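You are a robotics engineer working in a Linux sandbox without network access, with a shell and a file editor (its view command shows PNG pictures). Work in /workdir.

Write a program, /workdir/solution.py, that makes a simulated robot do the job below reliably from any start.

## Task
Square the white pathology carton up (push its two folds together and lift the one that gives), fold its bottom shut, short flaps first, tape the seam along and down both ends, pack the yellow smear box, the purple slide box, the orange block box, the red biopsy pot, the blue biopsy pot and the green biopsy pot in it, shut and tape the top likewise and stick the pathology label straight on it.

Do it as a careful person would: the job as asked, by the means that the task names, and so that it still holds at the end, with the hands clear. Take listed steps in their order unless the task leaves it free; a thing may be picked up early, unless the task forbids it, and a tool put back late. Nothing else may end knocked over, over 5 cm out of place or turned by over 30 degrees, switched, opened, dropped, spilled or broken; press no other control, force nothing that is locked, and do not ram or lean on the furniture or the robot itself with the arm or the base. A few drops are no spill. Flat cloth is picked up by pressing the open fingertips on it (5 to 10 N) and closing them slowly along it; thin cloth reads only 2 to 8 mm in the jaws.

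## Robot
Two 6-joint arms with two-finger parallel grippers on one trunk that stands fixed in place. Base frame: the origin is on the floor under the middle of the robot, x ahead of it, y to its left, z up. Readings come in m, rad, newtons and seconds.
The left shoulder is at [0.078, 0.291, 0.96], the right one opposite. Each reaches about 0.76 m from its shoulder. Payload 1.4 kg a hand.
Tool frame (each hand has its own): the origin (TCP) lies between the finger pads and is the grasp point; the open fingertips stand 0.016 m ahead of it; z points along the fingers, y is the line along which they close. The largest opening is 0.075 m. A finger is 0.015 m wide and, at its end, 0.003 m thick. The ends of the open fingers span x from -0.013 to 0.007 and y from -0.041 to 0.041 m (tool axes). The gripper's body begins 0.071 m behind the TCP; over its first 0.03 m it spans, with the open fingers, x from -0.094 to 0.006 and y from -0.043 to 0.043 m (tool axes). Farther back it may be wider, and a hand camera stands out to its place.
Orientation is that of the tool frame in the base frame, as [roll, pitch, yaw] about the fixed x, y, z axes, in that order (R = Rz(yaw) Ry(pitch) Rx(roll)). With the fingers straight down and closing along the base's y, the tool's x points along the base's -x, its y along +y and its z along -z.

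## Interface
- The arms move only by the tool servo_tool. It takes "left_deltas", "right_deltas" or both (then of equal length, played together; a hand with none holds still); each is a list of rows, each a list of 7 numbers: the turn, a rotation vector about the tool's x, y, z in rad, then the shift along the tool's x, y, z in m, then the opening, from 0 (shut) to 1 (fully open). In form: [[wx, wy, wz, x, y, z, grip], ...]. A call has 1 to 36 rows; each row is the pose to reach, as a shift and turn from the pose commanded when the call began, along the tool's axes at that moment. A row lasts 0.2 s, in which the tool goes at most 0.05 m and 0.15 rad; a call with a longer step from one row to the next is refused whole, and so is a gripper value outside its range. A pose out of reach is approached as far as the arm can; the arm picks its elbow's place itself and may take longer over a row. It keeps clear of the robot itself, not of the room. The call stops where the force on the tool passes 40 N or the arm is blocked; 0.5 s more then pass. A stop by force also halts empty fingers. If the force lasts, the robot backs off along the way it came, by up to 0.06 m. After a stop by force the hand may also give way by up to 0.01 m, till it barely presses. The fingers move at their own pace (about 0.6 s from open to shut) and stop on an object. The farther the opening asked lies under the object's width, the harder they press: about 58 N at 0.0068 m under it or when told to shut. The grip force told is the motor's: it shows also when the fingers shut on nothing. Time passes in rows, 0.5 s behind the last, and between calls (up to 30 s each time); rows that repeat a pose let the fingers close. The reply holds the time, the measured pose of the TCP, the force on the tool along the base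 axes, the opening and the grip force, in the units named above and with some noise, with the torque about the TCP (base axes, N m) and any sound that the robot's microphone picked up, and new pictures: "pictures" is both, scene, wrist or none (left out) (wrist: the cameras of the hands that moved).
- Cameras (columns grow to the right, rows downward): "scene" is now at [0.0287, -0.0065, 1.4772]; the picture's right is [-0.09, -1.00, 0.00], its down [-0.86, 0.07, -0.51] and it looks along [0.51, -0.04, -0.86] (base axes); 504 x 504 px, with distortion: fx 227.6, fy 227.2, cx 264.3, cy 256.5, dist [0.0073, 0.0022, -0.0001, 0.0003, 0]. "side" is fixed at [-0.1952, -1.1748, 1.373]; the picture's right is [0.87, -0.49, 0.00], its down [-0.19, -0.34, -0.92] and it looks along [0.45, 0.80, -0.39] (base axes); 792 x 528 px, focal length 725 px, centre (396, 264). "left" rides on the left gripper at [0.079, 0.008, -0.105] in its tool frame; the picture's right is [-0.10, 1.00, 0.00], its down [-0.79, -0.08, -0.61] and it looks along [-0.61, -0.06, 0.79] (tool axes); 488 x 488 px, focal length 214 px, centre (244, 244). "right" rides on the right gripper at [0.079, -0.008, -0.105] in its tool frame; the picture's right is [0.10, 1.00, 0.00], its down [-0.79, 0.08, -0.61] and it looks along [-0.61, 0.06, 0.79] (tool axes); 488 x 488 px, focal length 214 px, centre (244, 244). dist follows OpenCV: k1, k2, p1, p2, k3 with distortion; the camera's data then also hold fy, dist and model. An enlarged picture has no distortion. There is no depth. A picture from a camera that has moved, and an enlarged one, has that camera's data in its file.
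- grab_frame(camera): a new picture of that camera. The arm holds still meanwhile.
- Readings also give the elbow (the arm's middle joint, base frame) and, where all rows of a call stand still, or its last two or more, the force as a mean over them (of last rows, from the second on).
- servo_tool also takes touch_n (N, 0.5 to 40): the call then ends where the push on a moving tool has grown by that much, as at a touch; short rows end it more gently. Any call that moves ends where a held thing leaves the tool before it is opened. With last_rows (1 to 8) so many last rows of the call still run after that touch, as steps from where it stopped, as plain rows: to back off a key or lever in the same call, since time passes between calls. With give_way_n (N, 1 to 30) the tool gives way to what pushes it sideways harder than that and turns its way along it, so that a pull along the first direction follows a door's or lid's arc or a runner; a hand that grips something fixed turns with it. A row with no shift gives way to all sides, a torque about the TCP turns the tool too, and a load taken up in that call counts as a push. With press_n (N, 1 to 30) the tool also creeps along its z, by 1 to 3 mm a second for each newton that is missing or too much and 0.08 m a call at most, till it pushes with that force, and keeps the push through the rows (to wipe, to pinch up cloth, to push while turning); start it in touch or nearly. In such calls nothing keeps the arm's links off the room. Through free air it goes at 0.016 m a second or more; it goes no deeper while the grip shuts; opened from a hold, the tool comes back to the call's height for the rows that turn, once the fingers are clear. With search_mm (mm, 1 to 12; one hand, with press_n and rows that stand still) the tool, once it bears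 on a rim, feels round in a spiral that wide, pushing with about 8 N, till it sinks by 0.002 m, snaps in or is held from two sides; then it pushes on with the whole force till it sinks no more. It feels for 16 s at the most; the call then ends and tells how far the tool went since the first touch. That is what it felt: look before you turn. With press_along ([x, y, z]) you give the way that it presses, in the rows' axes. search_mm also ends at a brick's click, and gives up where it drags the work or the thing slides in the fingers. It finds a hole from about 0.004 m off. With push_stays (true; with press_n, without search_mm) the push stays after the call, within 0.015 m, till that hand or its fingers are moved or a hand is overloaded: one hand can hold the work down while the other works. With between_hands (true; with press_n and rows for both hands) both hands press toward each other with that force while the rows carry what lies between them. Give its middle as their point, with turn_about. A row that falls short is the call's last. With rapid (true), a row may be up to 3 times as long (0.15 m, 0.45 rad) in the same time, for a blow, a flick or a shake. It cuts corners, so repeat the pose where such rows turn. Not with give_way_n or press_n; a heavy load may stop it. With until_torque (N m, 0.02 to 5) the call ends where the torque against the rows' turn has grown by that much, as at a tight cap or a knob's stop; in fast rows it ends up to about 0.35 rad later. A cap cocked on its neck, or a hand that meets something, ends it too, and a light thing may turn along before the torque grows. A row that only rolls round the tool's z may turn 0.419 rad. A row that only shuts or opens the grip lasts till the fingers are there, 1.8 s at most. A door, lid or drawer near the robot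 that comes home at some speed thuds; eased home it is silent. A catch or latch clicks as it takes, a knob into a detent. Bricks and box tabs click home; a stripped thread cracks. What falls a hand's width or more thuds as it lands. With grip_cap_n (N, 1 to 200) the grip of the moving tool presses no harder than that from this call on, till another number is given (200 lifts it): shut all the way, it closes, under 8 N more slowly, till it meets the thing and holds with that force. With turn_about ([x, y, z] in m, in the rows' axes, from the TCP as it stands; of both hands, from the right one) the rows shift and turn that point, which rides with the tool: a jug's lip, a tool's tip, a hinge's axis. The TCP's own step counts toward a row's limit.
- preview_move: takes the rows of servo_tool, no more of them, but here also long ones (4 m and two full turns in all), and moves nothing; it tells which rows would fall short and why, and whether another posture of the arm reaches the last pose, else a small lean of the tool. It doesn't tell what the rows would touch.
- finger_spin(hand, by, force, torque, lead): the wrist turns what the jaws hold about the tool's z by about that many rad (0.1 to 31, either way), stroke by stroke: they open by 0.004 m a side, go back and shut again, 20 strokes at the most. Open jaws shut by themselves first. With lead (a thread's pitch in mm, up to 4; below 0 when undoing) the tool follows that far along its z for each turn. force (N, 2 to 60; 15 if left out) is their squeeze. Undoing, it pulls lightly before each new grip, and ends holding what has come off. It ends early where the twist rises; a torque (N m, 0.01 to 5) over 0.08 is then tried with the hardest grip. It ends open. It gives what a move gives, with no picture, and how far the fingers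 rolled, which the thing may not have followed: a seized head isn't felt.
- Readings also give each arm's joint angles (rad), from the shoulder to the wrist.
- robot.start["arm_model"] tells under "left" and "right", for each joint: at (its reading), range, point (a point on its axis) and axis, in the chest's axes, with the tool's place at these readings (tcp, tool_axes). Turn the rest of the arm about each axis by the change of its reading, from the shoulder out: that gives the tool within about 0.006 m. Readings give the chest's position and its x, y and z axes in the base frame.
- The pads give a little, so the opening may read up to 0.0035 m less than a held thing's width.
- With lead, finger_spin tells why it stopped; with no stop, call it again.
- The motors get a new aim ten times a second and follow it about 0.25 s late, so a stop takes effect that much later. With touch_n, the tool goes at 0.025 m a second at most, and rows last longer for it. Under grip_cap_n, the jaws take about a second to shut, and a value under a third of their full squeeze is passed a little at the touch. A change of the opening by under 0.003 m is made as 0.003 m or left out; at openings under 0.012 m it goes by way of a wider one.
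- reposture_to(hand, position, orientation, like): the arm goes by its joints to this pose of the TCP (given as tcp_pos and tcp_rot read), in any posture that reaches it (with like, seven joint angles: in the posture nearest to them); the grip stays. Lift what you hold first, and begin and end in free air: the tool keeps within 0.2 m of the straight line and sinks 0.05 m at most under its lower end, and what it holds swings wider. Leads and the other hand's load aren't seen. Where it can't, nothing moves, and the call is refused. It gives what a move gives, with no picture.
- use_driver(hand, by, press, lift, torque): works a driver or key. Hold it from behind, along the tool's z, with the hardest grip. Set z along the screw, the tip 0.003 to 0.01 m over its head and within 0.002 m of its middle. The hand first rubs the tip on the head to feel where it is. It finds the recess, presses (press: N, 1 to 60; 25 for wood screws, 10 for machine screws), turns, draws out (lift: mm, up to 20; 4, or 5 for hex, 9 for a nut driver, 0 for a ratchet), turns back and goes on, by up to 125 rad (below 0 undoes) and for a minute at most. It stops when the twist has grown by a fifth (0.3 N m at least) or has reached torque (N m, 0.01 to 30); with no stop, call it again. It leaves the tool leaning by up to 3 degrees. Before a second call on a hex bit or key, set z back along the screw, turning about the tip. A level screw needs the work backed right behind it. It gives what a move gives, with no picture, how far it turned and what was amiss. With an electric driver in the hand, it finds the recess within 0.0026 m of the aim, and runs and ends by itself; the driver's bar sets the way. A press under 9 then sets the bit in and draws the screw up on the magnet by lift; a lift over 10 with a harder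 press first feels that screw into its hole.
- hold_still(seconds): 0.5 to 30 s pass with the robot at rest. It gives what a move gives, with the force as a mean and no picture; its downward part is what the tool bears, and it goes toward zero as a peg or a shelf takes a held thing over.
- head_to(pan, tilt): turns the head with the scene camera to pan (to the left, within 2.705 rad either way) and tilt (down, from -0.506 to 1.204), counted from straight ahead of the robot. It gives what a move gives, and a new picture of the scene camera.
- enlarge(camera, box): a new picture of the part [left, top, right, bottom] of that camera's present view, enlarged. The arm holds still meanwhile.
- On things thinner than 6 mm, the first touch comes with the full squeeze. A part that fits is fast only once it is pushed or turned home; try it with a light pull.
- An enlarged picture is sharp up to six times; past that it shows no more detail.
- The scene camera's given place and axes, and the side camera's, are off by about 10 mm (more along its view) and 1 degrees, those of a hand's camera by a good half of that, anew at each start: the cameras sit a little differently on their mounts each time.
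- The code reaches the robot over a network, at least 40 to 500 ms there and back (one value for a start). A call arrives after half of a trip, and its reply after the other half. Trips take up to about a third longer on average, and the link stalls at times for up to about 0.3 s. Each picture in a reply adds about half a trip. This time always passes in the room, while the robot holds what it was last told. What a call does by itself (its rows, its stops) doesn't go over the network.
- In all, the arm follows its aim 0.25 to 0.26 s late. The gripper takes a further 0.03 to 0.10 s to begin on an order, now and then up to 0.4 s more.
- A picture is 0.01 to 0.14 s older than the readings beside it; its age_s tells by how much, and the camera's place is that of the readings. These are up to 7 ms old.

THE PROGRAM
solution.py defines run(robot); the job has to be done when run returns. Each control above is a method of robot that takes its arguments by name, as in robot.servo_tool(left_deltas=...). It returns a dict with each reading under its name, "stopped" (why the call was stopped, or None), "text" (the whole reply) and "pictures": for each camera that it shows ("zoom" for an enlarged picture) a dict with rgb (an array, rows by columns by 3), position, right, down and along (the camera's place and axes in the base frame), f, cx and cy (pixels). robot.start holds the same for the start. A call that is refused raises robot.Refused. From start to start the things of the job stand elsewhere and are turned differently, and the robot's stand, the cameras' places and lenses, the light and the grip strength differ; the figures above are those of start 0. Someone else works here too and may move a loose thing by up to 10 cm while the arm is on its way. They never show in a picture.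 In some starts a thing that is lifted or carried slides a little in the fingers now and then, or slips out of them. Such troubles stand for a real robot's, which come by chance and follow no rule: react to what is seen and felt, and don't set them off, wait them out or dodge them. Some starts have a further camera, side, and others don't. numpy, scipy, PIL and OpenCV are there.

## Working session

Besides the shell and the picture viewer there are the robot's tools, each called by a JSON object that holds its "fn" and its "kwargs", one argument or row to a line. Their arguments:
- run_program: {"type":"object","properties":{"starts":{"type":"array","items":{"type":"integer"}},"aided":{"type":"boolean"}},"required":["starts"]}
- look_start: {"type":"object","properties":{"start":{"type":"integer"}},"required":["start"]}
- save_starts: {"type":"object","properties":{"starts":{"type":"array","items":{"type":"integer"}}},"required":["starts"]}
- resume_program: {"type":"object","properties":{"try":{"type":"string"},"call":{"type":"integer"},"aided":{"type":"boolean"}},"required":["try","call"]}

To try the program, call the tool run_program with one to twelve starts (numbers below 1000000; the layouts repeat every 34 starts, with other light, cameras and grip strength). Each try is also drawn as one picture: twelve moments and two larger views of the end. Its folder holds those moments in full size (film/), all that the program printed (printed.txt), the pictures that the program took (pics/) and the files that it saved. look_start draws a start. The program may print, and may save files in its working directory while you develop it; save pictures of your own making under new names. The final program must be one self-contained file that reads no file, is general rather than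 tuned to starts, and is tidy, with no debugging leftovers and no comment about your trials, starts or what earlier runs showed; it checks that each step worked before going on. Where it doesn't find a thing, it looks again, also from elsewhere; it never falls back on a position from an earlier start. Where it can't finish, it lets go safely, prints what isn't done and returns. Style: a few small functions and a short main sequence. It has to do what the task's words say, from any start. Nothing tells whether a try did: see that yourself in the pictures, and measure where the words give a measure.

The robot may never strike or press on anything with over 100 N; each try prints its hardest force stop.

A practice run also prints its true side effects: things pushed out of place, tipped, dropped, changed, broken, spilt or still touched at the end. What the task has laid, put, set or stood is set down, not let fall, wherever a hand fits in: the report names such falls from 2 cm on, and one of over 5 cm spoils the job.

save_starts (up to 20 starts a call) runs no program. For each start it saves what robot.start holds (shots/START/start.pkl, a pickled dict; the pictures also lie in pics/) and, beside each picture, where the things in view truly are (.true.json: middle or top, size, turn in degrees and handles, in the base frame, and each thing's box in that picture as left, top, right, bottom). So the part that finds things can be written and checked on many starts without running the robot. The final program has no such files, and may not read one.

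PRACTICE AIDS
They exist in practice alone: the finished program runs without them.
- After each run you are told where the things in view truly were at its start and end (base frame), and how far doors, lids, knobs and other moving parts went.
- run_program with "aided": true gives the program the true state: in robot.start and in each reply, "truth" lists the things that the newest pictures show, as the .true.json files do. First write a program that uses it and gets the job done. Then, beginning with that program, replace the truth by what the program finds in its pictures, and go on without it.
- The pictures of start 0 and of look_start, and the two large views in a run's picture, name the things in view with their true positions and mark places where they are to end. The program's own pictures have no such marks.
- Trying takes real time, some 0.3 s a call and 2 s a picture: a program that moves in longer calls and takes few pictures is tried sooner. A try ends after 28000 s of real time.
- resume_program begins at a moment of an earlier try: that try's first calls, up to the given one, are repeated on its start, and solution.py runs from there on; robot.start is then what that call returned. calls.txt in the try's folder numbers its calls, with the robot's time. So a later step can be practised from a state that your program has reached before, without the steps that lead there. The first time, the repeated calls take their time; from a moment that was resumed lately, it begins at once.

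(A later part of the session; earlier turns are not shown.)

View /tmp/m.png

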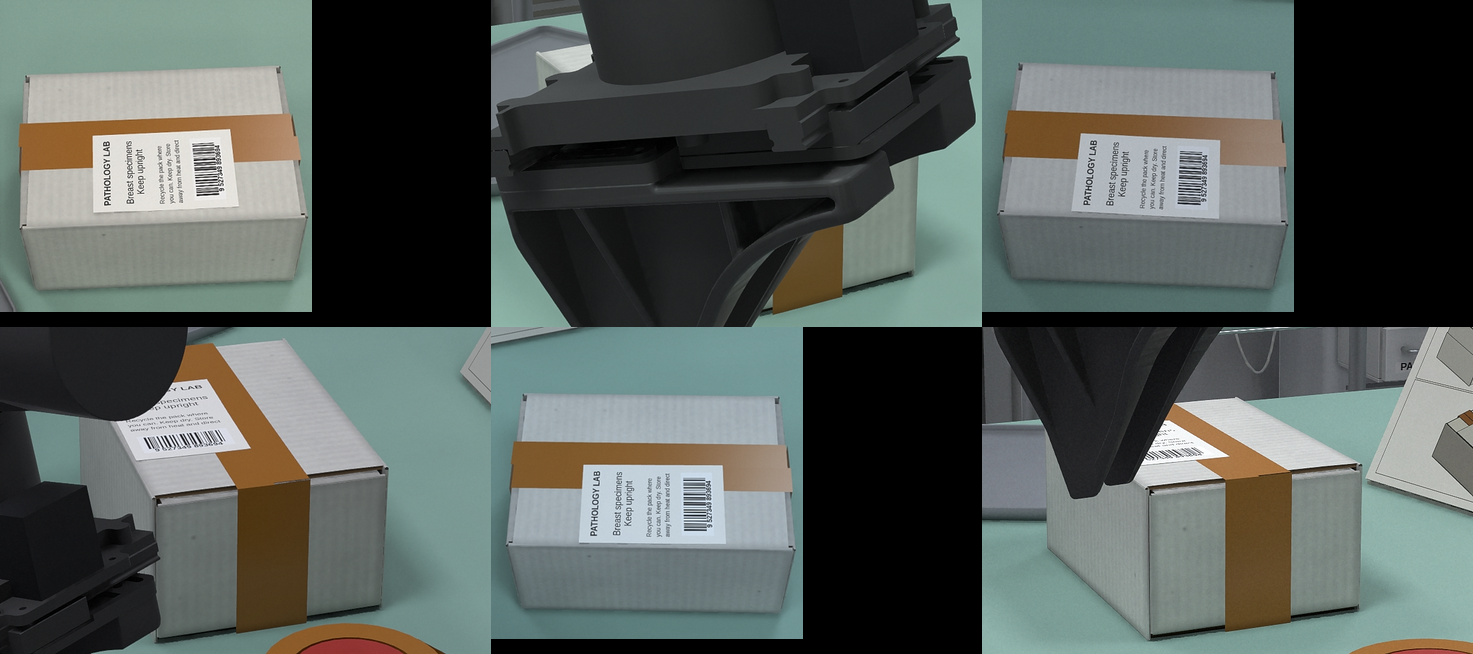

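```bash
cd /workdir && grep -n "dev(\|open(\|pickle\|truth\|imwrite\|\.save" solution.py; grep -n "^import\|^from" solution.py; grep -n "#" solution.py | grep -v -- "-----" ; grep -n -i "trial\|earlier\|start [0-9]" solution.py; grep -n "print(" solution.py; sed -n 1,14p solution.py; python -m pyflakes solution.py 2>&1 | head
```

```text
2:import contextlib
3:import copy
4:import itertools
5:import re
7:import cv2
8:import numpy as np
9:from scipy.spatial.transform import Rotation
107:    SHY = np.array([1, 1, 14, 1, 1, 1])  # A straight elbow does not bend again.
1984:# For each thing: its place in the carton (u, v), the hand's pitch and tilt there, and how far ahead of its middle it is held.
1985:# The orange box goes right against the end wall, to clear the yellow one.
486:            trial = best[2] + chance.normal(0, chance.choice([0.04, 0.1, 0.25]), 6) * chance.choice([[1, 0], [0, 1], [1, 1]])[:, None]
487:            best = min(best, judged(np.clip(trial, arm.chain.low + 0.05 * Chain.SHY, arm.chain.high - 0.08)), key=lambda way: way[0])
2302:            print(f'{step.__name__} has not worked: {trouble}.')
2317:            print(f'Stopped: {trouble}. Not done:', ', '.join(list(JOB)[k:]))
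2319:    print('Done.')
"""Squares a flat carton up, shuts and tapes its bottom, packs it, shuts and tapes its top and labels it."""
import contextlib
import copy
import itertools
import re

import cv2
import numpy as np
from scipy.spatial.transform import Rotation

HANDS = ('left', 'right')
ENDS = (('left', 1), ('right', -1))
TABLE = 0.74
Z = np.array([0., 0., 1.])
python3.13: No module named pyflakes
```

{"fn": "run_program", "kwargs": {
  "starts": [1071,1072,1073,1074,1075,1076,1077,1078,1079,1080,1081]
}}

```text
start 1071: the program ran to its end; ended at 1914 s after 1141 calls; force stops 0; side effects: none; picture: runs/138_start1071/film.png
truly, at the start (base frame, m): white pathology carton middle [0.512, 0.036, 0.742], turned -94.0 degrees; yellow smear box middle [0.434, 0.415, 0.755], turned -122.0 degrees; white pathology carton inside top [0.467, 0.039, 0.818], turned -94.0 degrees; purple slide box middle [0.575, 0.32, 0.759], turned -121.0 degrees; orange block box middle [0.504, 0.367, 0.761], turned -128.0 degrees; red biopsy pot middle [0.522, 0.241, 0.765], turned -124.0 degrees; blue biopsy pot middle [0.451, 0.289, 0.765], turned -124.0 degrees; green biopsy pot middle [0.381, 0.336, 0.765], turned -124.0 degrees; pathology label middle [0.43, -0.52, 0.815], turned -121.0 degrees; specimen tray middle [0.482, 0.334, 0.746], turned -124.0 degrees; white pathology carton back bottom flap middle [0.413, -0.108, 0.751], turned to 0.0 degrees (shut 90.0, open 0.0); white pathology carton front bottom flap middle [0.423, 0.042, 0.742], turned to 0.0 degrees (shut 90.0, open 0.0); white pathology carton right bottom flap middle [0.415, -0.143, 0.744], turned to -0.0 degrees (shut 90.0, open 0.0); white pathology carton left bottom flap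 middle [0.429, 0.077, 0.748], turned to 0.0 degrees (shut 90.0, open 0.0); white pathology carton back wall middle [0.502, -0.113, 0.751], turned to 178.0 degrees (shut 90.0, open 0.0); white pathology carton right wall middle [0.5, -0.149, 0.744], turned to 2.0 degrees (shut 90.0, open 0.0)
truly, at the end (base frame, m): white pathology carton middle [0.439, 0.014, 0.792], turned 91.0 degrees; yellow smear box middle [0.48, 0.018, 0.756], turned -88.0 degrees; white pathology carton inside top [0.515, 0.014, 0.748], turned 91.0 degrees; purple slide box middle [0.545, 0.013, 0.762], turned -90.0 degrees; orange block box middle [0.482, 0.09, 0.764], turned -88.0 degrees; red biopsy pot middle [0.55, 0.086, 0.768], turned -34.0 degrees; blue biopsy pot middle [0.548, -0.053, 0.768], turned -117.0 degrees; green biopsy pot middle [0.483, -0.055, 0.768], turned -147.0 degrees; pathology label middle [0.484, 0.011, 0.845], turned 1.0 degrees; label feeder middle [0.452, -0.533, 0.777], turned -121.0 degrees; specimen tray middle [0.483, 0.342, 0.746], turned -122.0 degrees; red tape gun middle [0.464, -0.332, 0.769], turned 3.0 degrees
truly, parts that move: white pathology carton back bottom flap turns from 90 (shut) to 0 (open) degrees: 0 at the start, -18.3 to 90.3 on the way, 90 at the end; white pathology carton front bottom flap turns from 90 (shut) to 0 (open) degrees: 0 at the start, -1.5 to 90.3 on the way, 90 at the end; white pathology carton right bottom flap turns from 90 (shut) to 0 (open) degrees: -0 at the start, -0.4 to 139.1 on the way, 89.7 at the end; white pathology carton left bottom flap turns from 90 (shut) to 0 (open) degrees: 0 at the start, -0.1 to 148.2 on the way, 89.7 at the end; white pathology carton back wall turns from 90 (shut) to 0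 (open) degrees: 178 at the start, 45 to 178 on the way, 91.1 at the end; white pathology carton right wall turns from 90 (shut) to 0 (open) degrees: 2 at the start, 2 to 135 on the way, 88.9 at the end; white pathology carton left wall turns from 90 (shut) to 0 (open) degrees: 2 at the start, 2 to 121.9 on the way, 88.9 at the end; white pathology carton left top flap turns from 90 (shut) to 0 (open) degrees: 0 at the start, -1.9 to 130 on the way, 90 at the end
pack has not worked: stopped in row 6 (left hand): the held thing left the tool; the commanded pose is now the measured one.
Done.

start 1072: the program ran to its end; ended at 2109 s after 1156 calls; force stops 0; side effects: none; picture: runs/138_start1072/film.png
truly, at the start (base frame, m): white pathology carton middle [0.504, 0.053, 0.742], turned -78.0 degrees; yellow smear box middle [0.485, 0.271, 0.755], turned 19.0 degrees; white pathology carton inside top [0.461, 0.044, 0.818], turned -78.0 degrees; purple slide box middle [0.436, 0.433, 0.759], turned 20.0 degrees; orange block box middle [0.46, 0.352, 0.761], turned 13.0 degrees; red biopsy pot middle [0.527, 0.461, 0.765], turned 17.0 degrees; blue biopsy pot middle [0.551, 0.38, 0.765], turned 17.0 degrees; green biopsy pot middle [0.576, 0.298, 0.765], turned 17.0 degrees; pathology label middle [0.476, -0.475, 0.815], turned -100.0 degrees; specimen tray middle [0.499, 0.364, 0.746], turned 17.0 degrees; white pathology carton front bottom flap middle [0.417, 0.035, 0.742], turned to 0.0 degrees (shut 90.0, open 0.0); white pathology carton left bottom flap middle [0.414, 0.071, 0.748], turned to 0.0 degrees (shut 90.0, open 0.0); white pathology carton back bottom flap middle [0.447, -0.111, 0.751], turned to 0.0 degrees (shut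 90.0, open 0.0); white pathology carton right bottom flap middle [0.458, -0.145, 0.744], turned to -0.0 degrees (shut 90.0, open 0.0); white pathology carton left wall middle [0.497, 0.088, 0.748], turned to 2.0 degrees (shut 90.0, open 0.0); white pathology carton back wall middle [0.534, -0.094, 0.751], turned to 178.0 degrees (shut 90.0, open 0.0)
truly, at the end (base frame, m): white pathology carton middle [0.435, 0.018, 0.792], turned 89.0 degrees; yellow smear box middle [0.478, 0.016, 0.758], turned 87.0 degrees; white pathology carton inside top [0.511, 0.017, 0.748], turned 89.0 degrees; purple slide box middle [0.544, 0.013, 0.761], turned 88.0 degrees; orange block box middle [0.483, 0.095, 0.764], turned 91.0 degrees; red biopsy pot middle [0.547, 0.095, 0.768], turned 168.0 degrees; blue biopsy pot middle [0.541, -0.048, 0.768], turned -8.0 degrees; green biopsy pot middle [0.477, -0.048, 0.768], turned -12.0 degrees; pathology label middle [0.48, 0.017, 0.845], turned 0.0 degrees; label feeder middle [0.501, -0.479, 0.777], turned -100.0 degrees; specimen tray middle [0.499, 0.364, 0.746], turned 17.0 degrees
truly, parts that move: white pathology carton front bottom flap turns from 90 (shut) to 0 (open) degrees: 0 at the start, -1.3 to 90.3 on the way, 90 at the end; white pathology carton left bottom flap turns from 90 (shut) to 0 (open) degrees: 0 at the start, 0 to 148.6 on the way, 89.7 at the end; white pathology carton back bottom flap turns from 90 (shut) to 0 (open) degrees: 0 at the start, -16.1 to 90.3 on the way, 90 at the end; white pathology carton right bottom flap turns from 90 (shut) to 0 (open) degrees: -0 at the start, -0.4 to 139.1 on the way, 89.7 at the end; white pathology carton left wall turns from 90 (shut) to 0 (open) degrees: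 2 at the start, 2 to 135 on the way, 88.8 at the end; white pathology carton back wall turns from 90 (shut) to 0 (open) degrees: 178 at the start, 45 to 178 on the way, 91.2 at the end; white pathology carton left top flap turns from 90 (shut) to 0 (open) degrees: 0 at the start, -2.2 to 130 on the way, 89.9 at the end; white pathology carton front top flap turns from 90 (shut) to 0 (open) degrees: 0 at the start, -10.9 to 90.3 on the way, 90.2 at the end
fold_long_flaps has not worked: the long flaps do not stay down.
Done.

start 1073: the program ran to its end; ended at 2199 s after 1300 calls; force stops 0; side effects: none; picture: runs/138_start1073/film.png
truly, at the start (base frame, m): white pathology carton middle [0.349, 0.121, 0.742], turned -107.0 degrees; yellow smear box middle [0.321, 0.368, 0.755], turned -2.0 degrees; white pathology carton inside top [0.306, 0.135, 0.818], turned -107.0 degrees; purple slide box middle [0.334, 0.538, 0.759], turned -1.0 degrees; orange block box middle [0.328, 0.453, 0.761], turned -8.0 degrees; red biopsy pot middle [0.429, 0.53, 0.765], turned -4.0 degrees; blue biopsy pot middle [0.422, 0.446, 0.765], turned -4.0 degrees; green biopsy pot middle [0.416, 0.361, 0.765], turned -4.0 degrees; pathology label middle [0.309, -0.401, 0.815], turned -117.0 degrees; white pathology carton back bottom flap middle [0.219, 0.005, 0.751], turned to 0.0 degrees (shut 90.0, open 0.0); white pathology carton back wall middle [0.304, -0.022, 0.751], turned to 178.0 degrees (shut 90.0, open 0.0); white pathology carton right bottom flap middle [0.212, -0.03, 0.744], turned to -0.0 degrees (shut 90.0, open 0.0); white pathology carton right wall middle [0.293, -0.055, 0.744], turned to 2.0 degrees (shut 90.0, open 0.0); white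 pathology carton front bottom flap middle [0.264, 0.148, 0.742], turned to 0.0 degrees (shut 90.0, open 0.0); white pathology carton back top flap middle [0.389, -0.048, 0.751], turned to 0.0 degrees (shut 90.0, open 0.0); white pathology carton left bottom flap middle [0.278, 0.18, 0.748], turned to 0.0 degrees (shut 90.0, open 0.0)
truly, at the end (base frame, m): white pathology carton middle [0.44, 0.009, 0.792], turned 92.0 degrees; yellow smear box middle [0.484, 0.007, 0.756], turned 92.0 degrees; white pathology carton inside top [0.517, 0.013, 0.748], turned 92.0 degrees; purple slide box middle [0.552, 0.012, 0.762], turned 90.0 degrees; orange block box middle [0.484, 0.085, 0.764], turned 102.0 degrees; red biopsy pot middle [0.551, 0.091, 0.768], turned -9.0 degrees; blue biopsy pot middle [0.55, -0.048, 0.768], turned -23.0 degrees; green biopsy pot middle [0.489, -0.055, 0.768], turned -7.0 degrees; pathology label middle [0.482, 0.013, 0.846], turned 3.0 degrees; label feeder middle [0.332, -0.413, 0.777], turned -117.0 degrees; specimen tray middle [0.368, 0.45, 0.746], turned -4.0 degrees; pink patient top middle [0.607, -0.453, 0.784], its own corners (two of the hem, then the upper outer ends) [[0.616, -0.547, 0.744], [0.588, -0.443, 0.742], [0.736, -0.534, 0.752], [0.548, -0.522, 0.741]], the middle of its top edge [0.64, -0.343, 0.744], 12% lying open
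truly, parts that move: white pathology carton back bottom flap turns from 90 (shut) to 0 (open) degrees: 0 at the start, -13.7 to 90.3 on the way, 90 at the end; white pathology carton back wall turns from 90 (shut) to 0 (open) degrees: 178 at the start, 45 to 178 on the way, 91.1 at the end; white pathology carton right bottom flap turns from 90 (shut) to 0 (open) degrees: -0 at the start, -0 to 141.5 on the way, 89.7 at the end; white pathology carton right wall turns from 90 (shut) to 0 (open) degrees: 2 at the start, 2 to 135 on the way, 88.9 at the end; white pathology carton front bottom flap turns from 90 (shut) to 0 (open) degrees: 0 at the start, 0 to 90.3 on the way, 90 at the end; white pathology carton back top flap turns from 90 (shut) to 0 (open) degrees: 0 at the start, -0.3 to 90.3 on the way, 90.2 at the end; white pathology carton left bottom flap turns from 90 (shut) to 0 (open) degrees: 0 at the start, 0 to 149.2 on the way, 89.7 at the end; white pathology carton left wall turns from 90 (shut) to 0 (open) degrees: 2 at the start, 2 to 97.7 on the way, 88.9 at the end
turn_gun has not worked: a hand is held up.
fold_long_flaps has not worked: the carton cannot be slid to its place.
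stick_label has not worked: stopped in row 2 (right hand): the held thing left the tool; the commanded pose is now the measured one.
Done.

start 1074: the program ran to its end; ended at 2359 s after 1493 calls; force stops 1, the hardest at 40 N; side effects: none; picture: runs/138_start1074/film.png
truly, at the start (base frame, m): white pathology carton middle [0.36, 0.17, 0.742], turned -90.0 degrees; yellow smear box middle [0.254, 0.549, 0.755], turned -93.0 degrees; white pathology carton inside top [0.315, 0.17, 0.818], turned -90.0 degrees; purple slide box middle [0.423, 0.533, 0.759], turned -92.0 degrees; orange block box middle [0.339, 0.541, 0.761], turned -99.0 degrees; red biopsy pot middle [0.414, 0.438, 0.765], turned -95.0 degrees; blue biopsy pot middle [0.33, 0.446, 0.765], turned -95.0 degrees; green biopsy pot middle [0.245, 0.454, 0.765], turned -95.0 degrees; pathology label middle [0.364, -0.34, 0.815], turned -90.0 degrees; white pathology carton back bottom flap middle [0.271, 0.02, 0.751], turned to 0.0 degrees (shut 90.0, open 0.0); white pathology carton back wall middle [0.36, 0.02, 0.751], turned to 178.0 degrees (shut 90.0, open 0.0); white pathology carton front bottom flap middle [0.271, 0.17, 0.742], turned to 0.0 degrees (shut 90.0, open 0.0); white pathology carton left bottom flap middle [0.275, 0.205, 0.748], turned to 0.0 degrees (shut 90.0, open 0.0); white pathology carton left wall middle [0.36, 0.205, 0.748], turned to 2.0 degrees (shut 90.0, open 0.0); white pathology carton back top flap middle [0.449, 0.02, 0.751], turned to 0.0 degrees (shut 90.0, open 0.0); white pathology carton front top flap middle [0.449, 0.17, 0.742], turned to 0.0 degrees (shut 90.0, open 0.0)
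truly, at the end (base frame, m): white pathology carton middle [0.437, 0.046, 0.792], turned 92.0 degrees; yellow smear box middle [0.482, 0.052, 0.756], turned -89.0 degrees; white pathology carton inside top [0.514, 0.048, 0.748], turned 92.0 degrees; purple slide box middle [0.549, 0.043, 0.761], turned -85.0 degrees; orange block box middle [0.482, 0.124, 0.764], turned -90.0 degrees; red biopsy pot middle [0.545, 0.115, 0.768], turned 58.0 degrees; blue biopsy pot middle [0.551, -0.022, 0.768], turned 113.0 degrees; green biopsy pot middle [0.487, -0.017, 0.768], turned 79.0 degrees; pathology label middle [0.479, 0.044, 0.845], turned 2.0 degrees; specimen tray middle [0.335, 0.501, 0.746], turned -95.0 degrees; label feeder middle [0.39, -0.34, 0.777], turned -90.0 degrees
truly, parts that move: white pathology carton back bottom flap turns from 90 (shut) to 0 (open) degrees: 0 at the start, -13 to 90.3 on the way, 90 at the end; white pathology carton back wall turns from 90 (shut) to 0 (open) degrees: 178 at the start, 45 to 178 on the way, 91.2 at the end; white pathology carton front bottom flap turns from 90 (shut) to 0 (open) degrees: 0 at the start, 0 to 90.3 on the way, 90 at the end; white pathology carton left bottom flap turns from 90 (shut) to 0 (open) degrees: 0 at the start, 0 to 148.6 on the way, 89.7 at the end; white pathology carton left wall turns from 90 (shut) to 0 (open) degrees: 2 at the start, 2 to 135 on the way, 88.8 at the end; white pathology carton back top flap turns from 90 (shut) to 0 (open) degrees: 0 at the start, 0 to 90.3 on the way, 90.2 at the end; white pathology carton front top flap turns from 90 (shut) to 0 (open) degrees: 0 at the start, -10.8 to 90.3 on the way, 90.2 at the end; white pathology carton left top flap turns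 from 90 (shut) to 0 (open) degrees: 0 at the start, -3.5 to 130 on the way, 89.9 at the end
square_up has not worked: stopped in row 3 (left hand): the force on the tool passed its limit at 40 N (the readings are from after the stop); the commanded pose is now the measured one.
square_up has not worked: the carton does not open.
square_up has not worked: the carton does not open.
square_up has not worked: the carton does not open.
square_up has not worked: the carton does not open.
Done.

start 1075: the program ran to its end; ended at 974 s after 698 calls; force stops 0; side effects: none; picture: runs/138_start1075/film.png
truly, at the start (base frame, m): white pathology carton middle [0.508, -0.013, 0.742], turned -108.0 degrees; yellow smear box middle [0.614, 0.377, 0.755], turned 122.0 degrees; white pathology carton inside top [0.465, 0.001, 0.818], turned -108.0 degrees; purple slide box middle [0.467, 0.292, 0.759], turned 123.0 degrees; orange block box middle [0.54, 0.334, 0.761], turned 116.0 degrees; red biopsy pot middle [0.419, 0.374, 0.765], turned 120.0 degrees; blue biopsy pot middle [0.492, 0.417, 0.765], turned 120.0 degrees; green biopsy pot middle [0.566, 0.459, 0.765], turned 120.0 degrees; pathology label middle [0.462, -0.538, 0.815], turned -91.0 degrees; white pathology carton back bottom flap middle [0.377, -0.129, 0.751], turned to 0.0 degrees (shut 90.0, open 0.0); white pathology carton front bottom flap middle [0.423, 0.014, 0.742], turned to 0.0 degrees (shut 90.0, open 0.0); white pathology carton left bottom flap middle [0.438, 0.046, 0.748], turned to 0.0 degrees (shut 90.0, open 0.0); white pathology carton back wall middle [0.462, -0.156, 0.751], turned to 178.0 degrees (shut 90.0, open 0.0); white pathology carton left wall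 middle [0.518, 0.02, 0.748], turned to 2.0 degrees (shut 90.0, open 0.0); white pathology carton back top flap middle [0.546, -0.183, 0.751], turned to 0.0 degrees (shut 90.0, open 0.0); white pathology carton front top flap middle [0.592, -0.04, 0.742], turned to 0.0 degrees (shut 90.0, open 0.0)
truly, at the end (base frame, m): white pathology carton middle [0.44, 0.091, 0.742], turned -89.0 degrees; yellow smear box middle [0.614, 0.377, 0.755], turned 122.0 degrees; white pathology carton inside top [0.396, 0.09, 0.818], turned -89.0 degrees; purple slide box middle [0.487, 0.315, 0.759], turned 124.0 degrees; orange block box middle [0.54, 0.334, 0.761], turned 116.0 degrees; red biopsy pot middle [0.419, 0.374, 0.765], turned 120.0 degrees; blue biopsy pot middle [0.492, 0.417, 0.765], turned 120.0 degrees; green biopsy pot middle [0.566, 0.459, 0.765], turned 120.0 degrees; pathology label middle [0.462, -0.538, 0.815], turned -91.0 degrees; label feeder middle [0.488, -0.539, 0.777], turned -91.0 degrees; specimen tray middle [0.52, 0.369, 0.746], turned 120.0 degrees; red tape gun middle [0.515, -0.359, 0.769], turned -5.0 degrees
truly, parts that move: white pathology carton back bottom flap turns from 90 (shut) to 0 (open) degrees: 0 at the start, 0 to 0 on the way, 0 at the end; white pathology carton front bottom flap turns from 90 (shut) to 0 (open) degrees: 0 at the start, 0 to 0 on the way, 0 at the end; white pathology carton left bottom flap turns from 90 (shut) to 0 (open) degrees: 0 at the start, 0 to 0 on the way, 0 at the end; white pathology carton back wall turns from 90 (shut) to 0 (open) degrees: 178 at the start, 178 to 178 on the way, 178 at the end; white pathology carton left wall turns from 90 (shut) to 0 (open) degrees: 2 at the start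, 2 to 2 on the way, 2 at the end; white pathology carton back top flap turns from 90 (shut) to 0 (open) degrees: 0 at the start, 0 to 0 on the way, 0 at the end; white pathology carton front top flap turns from 90 (shut) to 0 (open) degrees: 0 at the start, 0 to 0 on the way, 0 at the end; white pathology carton left top flap turns from 90 (shut) to 0 (open) degrees: 0 at the start, 0 to 0.1 on the way, 0.1 at the end
square_up has not worked: the carton does not open.
square_up has not worked: the carton does not open.
square_up has not worked: the carton does not open.
square_up has not worked: the carton does not open.
square_up has not worked: the carton does not open.
square_up has not worked: the carton does not open.
square_up has not worked: the carton does not open.
square_up has not worked: the carton does not open.
Stopped: the carton does not open. Not done: squaring the carton up, shutting and taping the bottom, packing, shutting and taping the top, labelling

start 1076: the program ran to its end; ended at 2047 s after 1100 calls; force stops 0; side effects: none; picture: runs/138_start1076/film.png
truly, at the start (base frame, m): white pathology carton middle [0.435, 0.005, 0.742], turned -86.0 degrees; yellow smear box middle [0.358, 0.244, 0.755], turned -16.0 degrees; white pathology carton inside top [0.391, 0.002, 0.818], turned -86.0 degrees; purple slide box middle [0.41, 0.405, 0.759], turned -15.0 degrees; orange block box middle [0.384, 0.324, 0.761], turned -22.0 degrees; red biopsy pot middle [0.501, 0.376, 0.765], turned -18.0 degrees; blue biopsy pot middle [0.474, 0.295, 0.765], turned -18.0 degrees; green biopsy pot middle [0.448, 0.214, 0.765], turned -18.0 degrees; pathology label middle [0.463, -0.528, 0.815], turned -91.0 degrees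; white pathology carton front bottom flap middle [0.347, -0.001, 0.742], turned to 0.0 degrees (shut 90.0, open 0.0); white pathology carton left bottom flap middle [0.348, 0.034, 0.748], turned to 0.0 degrees (shut 90.0, open 0.0); white pathology carton back bottom flap middle [0.357, -0.151, 0.751], turned to 0.0 degrees (shut 90.0, open 0.0); white pathology carton right bottom flap middle [0.363, -0.185, 0.744], turned to -0.0 degrees (shut 90.0, open 0.0); white pathology carton left wall middle [0.433, 0.04, 0.748], turned to 2.0 degrees (shut 90.0, open 0.0); white pathology carton back wall middle [0.445, -0.145, 0.751], turned to 178.0 degrees (shut 90.0, open 0.0); white pathology carton right wall middle [0.447, -0.18, 0.744], turned to 2.0 degrees (shut 90.0, open 0.0)
truly, at the end (base frame, m): white pathology carton middle [0.433, 0.013, 0.792], turned 88.0 degrees; yellow smear box middle [0.474, 0.013, 0.758], turned 88.0 degrees; white pathology carton inside top [0.51, 0.01, 0.748], turned 88.0 degrees; purple slide box middle [0.539, 0.008, 0.762], turned 87.0 degrees; orange block box middle [0.479, 0.085, 0.764], turned 91.0 degrees; red biopsy pot middle [0.542, 0.078, 0.768], turned 133.0 degrees; blue biopsy pot middle [0.541, -0.053, 0.768], turned -21.0 degrees; green biopsy pot middle [0.476, -0.053, 0.768], turned -30.0 degrees; pathology label middle [0.48, 0.011, 0.846], turned -1.0 degrees; label feeder middle [0.489, -0.529, 0.777], turned -91.0 degrees; red tape gun middle [0.427, -0.348, 0.769], turned -15.0 degrees; specimen tray middle [0.422, 0.312, 0.746], turned -18.0 degrees
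truly, parts that move: white pathology carton front bottom flap turns from 90 (shut) to 0 (open) degrees: 0 at the start, -1 to 90.3 on the way, 90 at the end; white pathology carton left bottom flap turns from 90 (shut) to 0 (open) degrees: 0 at the start, 0 to 145.3 on the way, 89.7 at the end; white pathology carton back bottom flap turns from 90 (shut) to 0 (open) degrees: 0 at the start, -15.1 to 90.3 on the way, 90 at the end; white pathology carton right bottom flap turns from 90 (shut) to 0 (open) degrees: -0 at the start, -0 to 136.6 on the way, 89.7 at the end; white pathology carton left wall turns from 90 (shut) to 0 (open) degrees: 2 at the start, 2 to 135 on the way, 89 at the end; white pathology carton back wall turns from 90 (shut) to 0 (open) degrees: 178 at the start, 45 to 178 on the way, 91 at the end; white pathology carton right wall turns from 90 (shut) to 0 (open) degrees: 2 at the start, 2 to 135 on the way, 89 at the end; white pathology carton left top flap turns from 90 (shut) to 0 (open) degrees: 0 at the start, -3 to 130 on the way, 89.9 at the end
pack has not worked: stopped in row 7 (left hand): the held thing left the tool; the commanded pose is now the measured one.
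Done.

start 1077: the program ran to its end; ended at 2169 s after 1319 calls; force stops 1, the hardest at 40 N; side effects: none; picture: runs/138_start1077/film.png
truly, at the start (base frame, m): white pathology carton middle [0.52, -0.032, 0.742], turned -91.0 degrees; yellow smear box middle [0.471, 0.225, 0.755], turned -12.0 degrees; white pathology carton inside top [0.476, -0.031, 0.818], turned -91.0 degrees; purple slide box middle [0.511, 0.39, 0.759], turned -11.0 degrees; orange block box middle [0.491, 0.308, 0.761], turned -18.0 degrees; red biopsy pot middle [0.604, 0.368, 0.765], turned -14.0 degrees; blue biopsy pot middle [0.584, 0.285, 0.765], turned -14.0 degrees; green biopsy pot middle [0.564, 0.203, 0.765], turned -14.0 degrees; pathology label middle [0.492, -0.554, 0.815], turned -81.0 degrees; white pathology carton front bottom flap middle [0.432, -0.03, 0.742], turned to 0.0 degrees (shut 90.0, open 0.0); white pathology carton left bottom flap middle [0.436, 0.005, 0.748], turned to 0.0 degrees (shut 90.0, open 0.0); white pathology carton back bottom flap middle [0.429, -0.18, 0.751], turned to 0.0 degrees (shut 90.0, open 0.0); white pathology carton right bottom flap middle [0.432, -0.215, 0.744], turned to -0.0 degrees (shut 90.0, open 0.0); white pathology carton left wall middle [0.521, 0.003, 0.748], turned to 2.0 degrees (shut 90.0, open 0.0); white pathology carton back wall middle [0.517, -0.182, 0.751], turned to 178.0 degrees (shut 90.0, open 0.0); white pathology carton right wall middle [0.517, -0.217, 0.744], turned to 2.0 degrees (shut 90.0, open 0.0)
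truly, at the end (base frame, m): white pathology carton middle [0.436, 0.006, 0.792], turned 92.0 degrees; yellow smear box middle [0.475, 0.012, 0.756], turned 92.0 degrees; white pathology carton inside top [0.512, 0.009, 0.748], turned 92.0 degrees; purple slide box middle [0.545, 0.017, 0.76], turned 91.0 degrees; orange block box middle [0.476, 0.085, 0.764], turned 91.0 degrees; red biopsy pot middle [0.546, 0.08, 0.768], turned 142.0 degrees; blue biopsy pot middle [0.542, -0.051, 0.768], turned -24.0 degrees; green biopsy pot middle [0.476, -0.059, 0.768], turned -15.0 degrees; pathology label middle [0.481, 0.005, 0.845], turned 2.0 degrees; label feeder middle [0.518, -0.55, 0.777], turned -81.0 degrees
truly, parts that move: white pathology carton front bottom flap turns from 90 (shut) to 0 (open) degrees: 0 at the start, 0 to 90.3 on the way, 90 at the end; white pathology carton left bottom flap turns from 90 (shut) to 0 (open) degrees: 0 at the start, 0 to 148.1 on the way, 89.7 at the end; white pathology carton back bottom flap turns from 90 (shut) to 0 (open) degrees: 0 at the start, -25.1 to 90.3 on the way, 90 at the end; white pathology carton right bottom flap turns from 90 (shut) to 0 (open) degrees: -0 at the start, -0 to 144.1 on the way, 89.7 at the end; white pathology carton left wall turns from 90 (shut) to 0 (open) degrees: 2 at the start, 2 to 103.1 on the way, 88.8 at the end; white pathology carton back wall turns from 90 (shut) to 0 (open) degrees: 178 at the start, 45 to 178 on the way, 91.2 at the end; white pathology carton right wall turns from 90 (shut) to 0 (open) degrees: 2 at the start, 2 to 135 on the way, 88.8 at the end; white pathology carton left top flap turns from 90 (shut) to 0 (open) degrees: 0 at the start, -2.3 to 130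 on the way, 89.9 at the end
square_up has not worked: stopped in row 3 (left hand): the force on the tool passed its limit at 40 N (the readings are from after the stop); the commanded pose is now the measured one.
square_up has not worked: the carton does not open.
square_up has not worked: the carton does not open.
square_up has not worked: the carton does not open.
Done.

start 1078: the program ran to its end; ended at 1915 s after 1059 calls; force stops 0; side effects: none; picture: runs/138_start1078/film.png
truly, at the start (base frame, m): white pathology carton middle [0.483, 0.048, 0.742], turned -67.0 degrees; yellow smear box middle [0.364, 0.457, 0.755], turned -93.0 degrees; white pathology carton inside top [0.442, 0.03, 0.818], turned -67.0 degrees; purple slide box middle [0.534, 0.443, 0.759], turned -92.0 degrees; orange block box middle [0.449, 0.45, 0.761], turned -99.0 degrees; red biopsy pot middle [0.526, 0.348, 0.765], turned -95.0 degrees; blue biopsy pot middle [0.441, 0.355, 0.765], turned -95.0 degrees; green biopsy pot middle [0.356, 0.363, 0.765], turned -95.0 degrees; pathology label middle [0.399, -0.506, 0.815], turned -104.0 degrees; white pathology carton left bottom flap middle [0.391, 0.047, 0.748], turned to 0.0 degrees (shut 90.0, open 0.0); white pathology carton front bottom flap middle [0.401, 0.013, 0.742], turned to 0.0 degrees (shut 90.0, open 0.0); white pathology carton left wall middle [0.469, 0.08, 0.748], turned to 2.0 degrees (shut 90.0, open 0.0); specimen tray middle [0.446, 0.41, 0.746], turned -95.0 degrees; white pathology carton back bottom flap middle [0.459, -0.125, 0.751], turned to 0.0 degrees (shut 90.0, open 0.0); white pathology carton right bottom flap middle [0.477, -0.156, 0.744], turned to -0.0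 degrees (shut 90.0, open 0.0); white pathology carton back wall middle [0.541, -0.09, 0.751], turned to 178.0 degrees (shut 90.0, open 0.0)
truly, at the end (base frame, m): white pathology carton middle [0.43, 0.014, 0.792], turned 90.0 degrees; yellow smear box middle [0.47, 0.018, 0.756], turned -89.0 degrees; white pathology carton inside top [0.507, 0.013, 0.748], turned 90.0 degrees; purple slide box middle [0.537, 0.014, 0.762], turned -91.0 degrees; orange block box middle [0.477, 0.09, 0.764], turned -89.0 degrees; red biopsy pot middle [0.541, 0.079, 0.768], turned 58.0 degrees; blue biopsy pot middle [0.538, -0.05, 0.768], turned -89.0 degrees; green biopsy pot middle [0.472, -0.054, 0.768], turned -124.0 degrees; pathology label middle [0.472, 0.01, 0.845], turned 0.0 degrees; label feeder middle [0.424, -0.512, 0.777], turned -104.0 degrees; specimen tray middle [0.446, 0.41, 0.746], turned -95.0 degrees; red tape gun middle [0.484, -0.352, 0.769], turned 0.0 degrees
truly, parts that move: white pathology carton left bottom flap turns from 90 (shut) to 0 (open) degrees: 0 at the start, 0 to 147.3 on the way, 89.7 at the end; white pathology carton front bottom flap turns from 90 (shut) to 0 (open) degrees: 0 at the start, -1.2 to 90.3 on the way, 90 at the end; white pathology carton left wall turns from 90 (shut) to 0 (open) degrees: 2 at the start, 2 to 135 on the way, 88.8 at the end; white pathology carton back bottom flap turns from 90 (shut) to 0 (open) degrees: 0 at the start, -13.6 to 90.3 on the way, 90 at the end; white pathology carton right bottom flap turns from 90 (shut) to 0 (open) degrees: -0 at the start, -0 to 143.3 on the way, 89.7 at the end; white pathology carton back wall turns from 90 (shut) to 0 (open) degrees: 178 at the start, 45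 to 178 on the way, 91.2 at the end; white pathology carton left top flap turns from 90 (shut) to 0 (open) degrees: 0 at the start, -3.3 to 130 on the way, 89.9 at the end; white pathology carton front top flap turns from 90 (shut) to 0 (open) degrees: 0 at the start, -11 to 90.3 on the way, 90.2 at the end
Done.

start 1079: the program ran to its end; ended at 1779 s after 1078 calls; force stops 0; side effects: none; picture: runs/138_start1079/film.png
truly, at the start (base frame, m): yellow smear box middle [0.424, 0.428, 0.755], turned -86.0 degrees; white pathology carton inside top [0.536, 0.141, 0.818], turned -123.0 degrees; purple slide box middle [0.594, 0.434, 0.759], turned -85.0 degrees; orange block box middle [0.509, 0.431, 0.761], turned -92.0 degrees; red biopsy pot middle [0.598, 0.339, 0.765], turned -88.0 degrees; blue biopsy pot middle [0.513, 0.336, 0.765], turned -88.0 degrees; green biopsy pot middle [0.428, 0.333, 0.765], turned -88.0 degrees; pathology label middle [0.552, -0.393, 0.815], turned -114.0 degrees; white pathology carton right bottom flap middle [0.4, 0.009, 0.744], turned to -0.0 degrees (shut 90.0, open 0.0); white pathology carton back bottom flap middle [0.416, 0.041, 0.751], turned to 0.0 degrees (shut 90.0, open 0.0); white pathology carton right wall middle [0.471, -0.038, 0.744], turned to 2.0 degrees (shut 90.0, open 0.0); white pathology carton back wall middle [0.491, -0.008, 0.751], turned to 178.0 degrees (shut 90.0, open 0.0); specimen tray middle [0.511, 0.391, 0.746], turned -88.0 degrees; white pathology carton front bottom flap middle [0.499, 0.166, 0.742], turned to 0.0 degrees (shut 90.0, open 0.0); white pathology carton left bottom flap middle [0.522, 0.193, 0.748], turned to 0.0 degrees (shut 90.0, open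 0.0); white pathology carton right top flap middle [0.542, -0.085, 0.744], turned to -0.0 degrees (shut 90.0, open 0.0)
truly, at the end (base frame, m): white pathology carton middle [0.435, 0.014, 0.792], turned 89.0 degrees; yellow smear box middle [0.477, 0.013, 0.758], turned -93.0 degrees; white pathology carton inside top [0.512, 0.012, 0.748], turned 89.0 degrees; purple slide box middle [0.543, 0.018, 0.76], turned 89.0 degrees; orange block box middle [0.484, 0.088, 0.764], turned -87.0 degrees; red biopsy pot middle [0.545, 0.081, 0.768], turned 62.0 degrees; blue biopsy pot middle [0.541, -0.052, 0.768], turned -89.0 degrees; green biopsy pot middle [0.478, -0.057, 0.768], turned -100.0 degrees; pathology label middle [0.474, 0.012, 0.845], turned -1.0 degrees; specimen tray middle [0.511, 0.391, 0.746], turned -88.0 degrees; label feeder middle [0.576, -0.404, 0.777], turned -114.0 degrees
truly, parts that move: white pathology carton right bottom flap turns from 90 (shut) to 0 (open) degrees: -0 at the start, -0 to 140.8 on the way, 89.7 at the end; white pathology carton back bottom flap turns from 90 (shut) to 0 (open) degrees: 0 at the start, -24.2 to 90.3 on the way, 90 at the end; white pathology carton right wall turns from 90 (shut) to 0 (open) degrees: 2 at the start, 2 to 135 on the way, 88.9 at the end; white pathology carton back wall turns from 90 (shut) to 0 (open) degrees: 178 at the start, 45 to 178 on the way, 91.1 at the end; white pathology carton front bottom flap turns from 90 (shut) to 0 (open) degrees: 0 at the start, -1.5 to 90.3 on the way, 90 at the end; white pathology carton left bottom flap turns from 90 (shut) to 0 (open) degrees: 0 at the start, 0 to 147.7 on the way, 89.7 at the end; white pathology carton right top flap turns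 from 90 (shut) to 0 (open) degrees: -0 at the start, -3 to 130 on the way, 89.9 at the end; white pathology carton back top flap turns from 90 (shut) to 0 (open) degrees: 0 at the start, -0.7 to 90.3 on the way, 90.2 at the end
Done.

start 1080: the program ran to its end; ended at 1880 s after 1054 calls; force stops 0; side effects: none; picture: runs/138_start1080/film.png
truly, at the start (base frame, m): yellow smear box middle [0.297, 0.521, 0.755], turned -102.0 degrees; white pathology carton inside top [0.358, 0.168, 0.818], turned -123.0 degrees; purple slide box middle [0.462, 0.481, 0.759], turned -101.0 degrees; orange block box middle [0.379, 0.501, 0.761], turned -108.0 degrees; red biopsy pot middle [0.439, 0.389, 0.765], turned -104.0 degrees; blue biopsy pot middle [0.357, 0.409, 0.765], turned -104.0 degrees; green biopsy pot middle [0.274, 0.429, 0.765], turned -104.0 degrees; pathology label middle [0.395, -0.444, 0.815], turned -64.0 degrees; white pathology carton back wall middle [0.313, 0.018, 0.751], turned to 178.0 degrees (shut 90.0, open 0.0); white pathology carton back bottom flap middle [0.239, 0.067, 0.751], turned to 0.0 degrees (shut 90.0, open 0.0); white pathology carton right bottom flap middle [0.223, 0.035, 0.744], turned to -0.0 degrees (shut 90.0, open 0.0); white pathology carton right wall middle [0.294, -0.011, 0.744], turned to 2.0 degrees (shut 90.0, open 0.0); white pathology carton back top flap middle [0.387, -0.03, 0.751], turned to 0.0 degrees (shut 90.0, open 0.0); white pathology carton right top flap middle [0.365, -0.058, 0.744], turned to -0.0 degrees (shut 90.0, open 0.0); white pathology carton front bottom flap middle [0.32, 0.192, 0.742], turned to 0.0 degrees (shut 90.0, open 0.0); white pathology carton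 left bottom flap middle [0.343, 0.22, 0.748], turned to 0.0 degrees (shut 90.0, open 0.0)
truly, at the end (base frame, m): white pathology carton middle [0.433, 0.027, 0.792], turned 86.0 degrees; yellow smear box middle [0.47, 0.03, 0.756], turned -95.0 degrees; white pathology carton inside top [0.509, 0.022, 0.748], turned 86.0 degrees; purple slide box middle [0.542, 0.027, 0.76], turned -93.0 degrees; orange block box middle [0.485, 0.101, 0.764], turned -95.0 degrees; red biopsy pot middle [0.55, 0.1, 0.768], turned 45.0 degrees; blue biopsy pot middle [0.537, -0.049, 0.768], turned -124.0 degrees; green biopsy pot middle [0.47, -0.04, 0.768], turned 83.0 degrees; pathology label middle [0.475, 0.023, 0.845], turned -3.0 degrees; specimen tray middle [0.37, 0.462, 0.746], turned -104.0 degrees; label feeder middle [0.419, -0.433, 0.777], turned -64.0 degrees; pink patient top middle [0.607, -0.453, 0.784], its own corners (two of the hem, then the upper outer ends) [[0.616, -0.547, 0.744], [0.588, -0.443, 0.742], [0.736, -0.534, 0.752], [0.548, -0.522, 0.741]], the middle of its top edge [0.64, -0.343, 0.744], 12% lying open; red tape gun middle [0.379, -0.228, 0.769], turned 13.0 degrees
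truly, parts that move: white pathology carton back wall turns from 90 (shut) to 0 (open) degrees: 178 at the start, 45 to 178 on the way, 91.3 at the end; white pathology carton back bottom flap turns from 90 (shut) to 0 (open) degrees: 0 at the start, -19.1 to 90.3 on the way, 90 at the end; white pathology carton right bottom flap turns from 90 (shut) to 0 (open) degrees: -0 at the start, -0 to 141.1 on the way, 89.7 at the end; white pathology carton right wall turns from 90 (shut) to 0 (open) degrees: 2 at the start, 2 to 135 on the way, 88.7 at the end; white pathology carton back top flap turns from 90 (shut) to 0 (open) degrees: 0 at the start, -0.7 to 90.3 on the way, 90.2 at the end; white pathology carton right top flap turns from 90 (shut) to 0 (open) degrees: -0 at the start, -0.6 to 131.3 on the way, 89.9 at the end; white pathology carton front bottom flap turns from 90 (shut) to 0 (open) degrees: 0 at the start, 0 to 90.3 on the way, 90 at the end; white pathology carton left bottom flap turns from 90 (shut) to 0 (open) degrees: 0 at the start, 0 to 147.6 on the way, 89.7 at the end
Done.

start 1081: the program ran to its end; ended at 1753 s after 1137 calls; force stops 0; side effects: none; picture: runs/138_start1081/film.png
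truly, at the start (base frame, m): white pathology carton middle [0.469, 0.071, 0.742], turned -72.0 degrees; yellow smear box middle [0.494, 0.456, 0.755], turned -168.0 degrees; white pathology carton inside top [0.427, 0.057, 0.818], turned -72.0 degrees; purple slide box middle [0.524, 0.288, 0.759], turned -167.0 degrees; orange block box middle [0.509, 0.372, 0.761], turned -174.0 degrees; red biopsy pot middle [0.431, 0.272, 0.765], turned -170.0 degrees; blue biopsy pot middle [0.416, 0.355, 0.765], turned -170.0 degrees; green biopsy pot middle [0.401, 0.439, 0.765], turned -170.0 degrees; pathology label middle [0.491, -0.474, 0.815], turned -96.0 degrees; white pathology carton front bottom flap middle [0.385, 0.044, 0.742], turned to 0.0 degrees (shut 90.0, open 0.0); white pathology carton left bottom flap middle [0.378, 0.078, 0.748], turned to 0.0 degrees (shut 90.0, open 0.0); white pathology carton back bottom flap middle [0.431, -0.099, 0.751], turned to 0.0 degrees (shut 90.0, open 0.0); white pathology carton right bottom flap middle [0.446, -0.131, 0.744], turned to -0.0 degrees (shut 90.0, open 0.0); white pathology carton left wall middle [0.458, 0.104, 0.748], turned to 2.0 degrees (shut 90.0, open 0.0); white pathology carton back wall middle [0.516, -0.072, 0.751], turned to 178.0 degrees (shut 90.0, open 0.0); specimen tray middle [0.47, 0.365, 0.746], turned -170.0 degrees
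truly, at the end (base frame, m): white pathology carton middle [0.433, 0.025, 0.792], turned 90.0 degrees; yellow smear box middle [0.47, 0.03, 0.756], turned -90.0 degrees; white pathology carton inside top [0.51, 0.025, 0.748], turned 90.0 degrees; purple slide box middle [0.537, 0.031, 0.76], turned -89.0 degrees; orange block box middle [0.476, 0.102, 0.764], turned -89.0 degrees; red biopsy pot middle [0.549, 0.093, 0.768], turned -15.0 degrees; blue biopsy pot middle [0.543, -0.041, 0.768], turned -171.0 degrees; green biopsy pot middle [0.47, -0.039, 0.768], turned 166.0 degrees; pathology label middle [0.475, 0.02, 0.846], turned 0.0 degrees; label feeder middle [0.517, -0.477, 0.777], turned -96.0 degrees; specimen tray middle [0.47, 0.365, 0.746], turned -170.0 degrees; red tape gun middle [0.471, -0.297, 0.769], turned 2.0 degrees
truly, parts that move: white pathology carton front bottom flap turns from 90 (shut) to 0 (open) degrees: 0 at the start, 0 to 90.3 on the way, 90 at the end; white pathology carton left bottom flap turns from 90 (shut) to 0 (open) degrees: 0 at the start, 0 to 148.1 on the way, 89.7 at the end; white pathology carton back bottom flap turns from 90 (shut) to 0 (open) degrees: 0 at the start, -14.8 to 90.3 on the way, 90 at the end; white pathology carton right bottom flap turns from 90 (shut) to 0 (open) degrees: -0 at the start, -0 to 145.3 on the way, 89.7 at the end; white pathology carton left wall turns from 90 (shut) to 0 (open) degrees: 2 at the start, 2 to 135 on the way, 88.8 at the end; white pathology carton back wall turns from 90 (shut) to 0 (open) degrees: 178 at the start, 45 to 178 on the way, 91.2 at the end; white pathology carton left top flap turns from 90 (shut) to 0 (open) degrees: 0 at the start, -1.4 to 130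 on the way, 89.9 at the end; white pathology carton front top flap turns from 90 (shut) to 0 (open) degrees: 0 at the start, -10.4 to 90.3 on the way, 90.2 at the end
Done.
```

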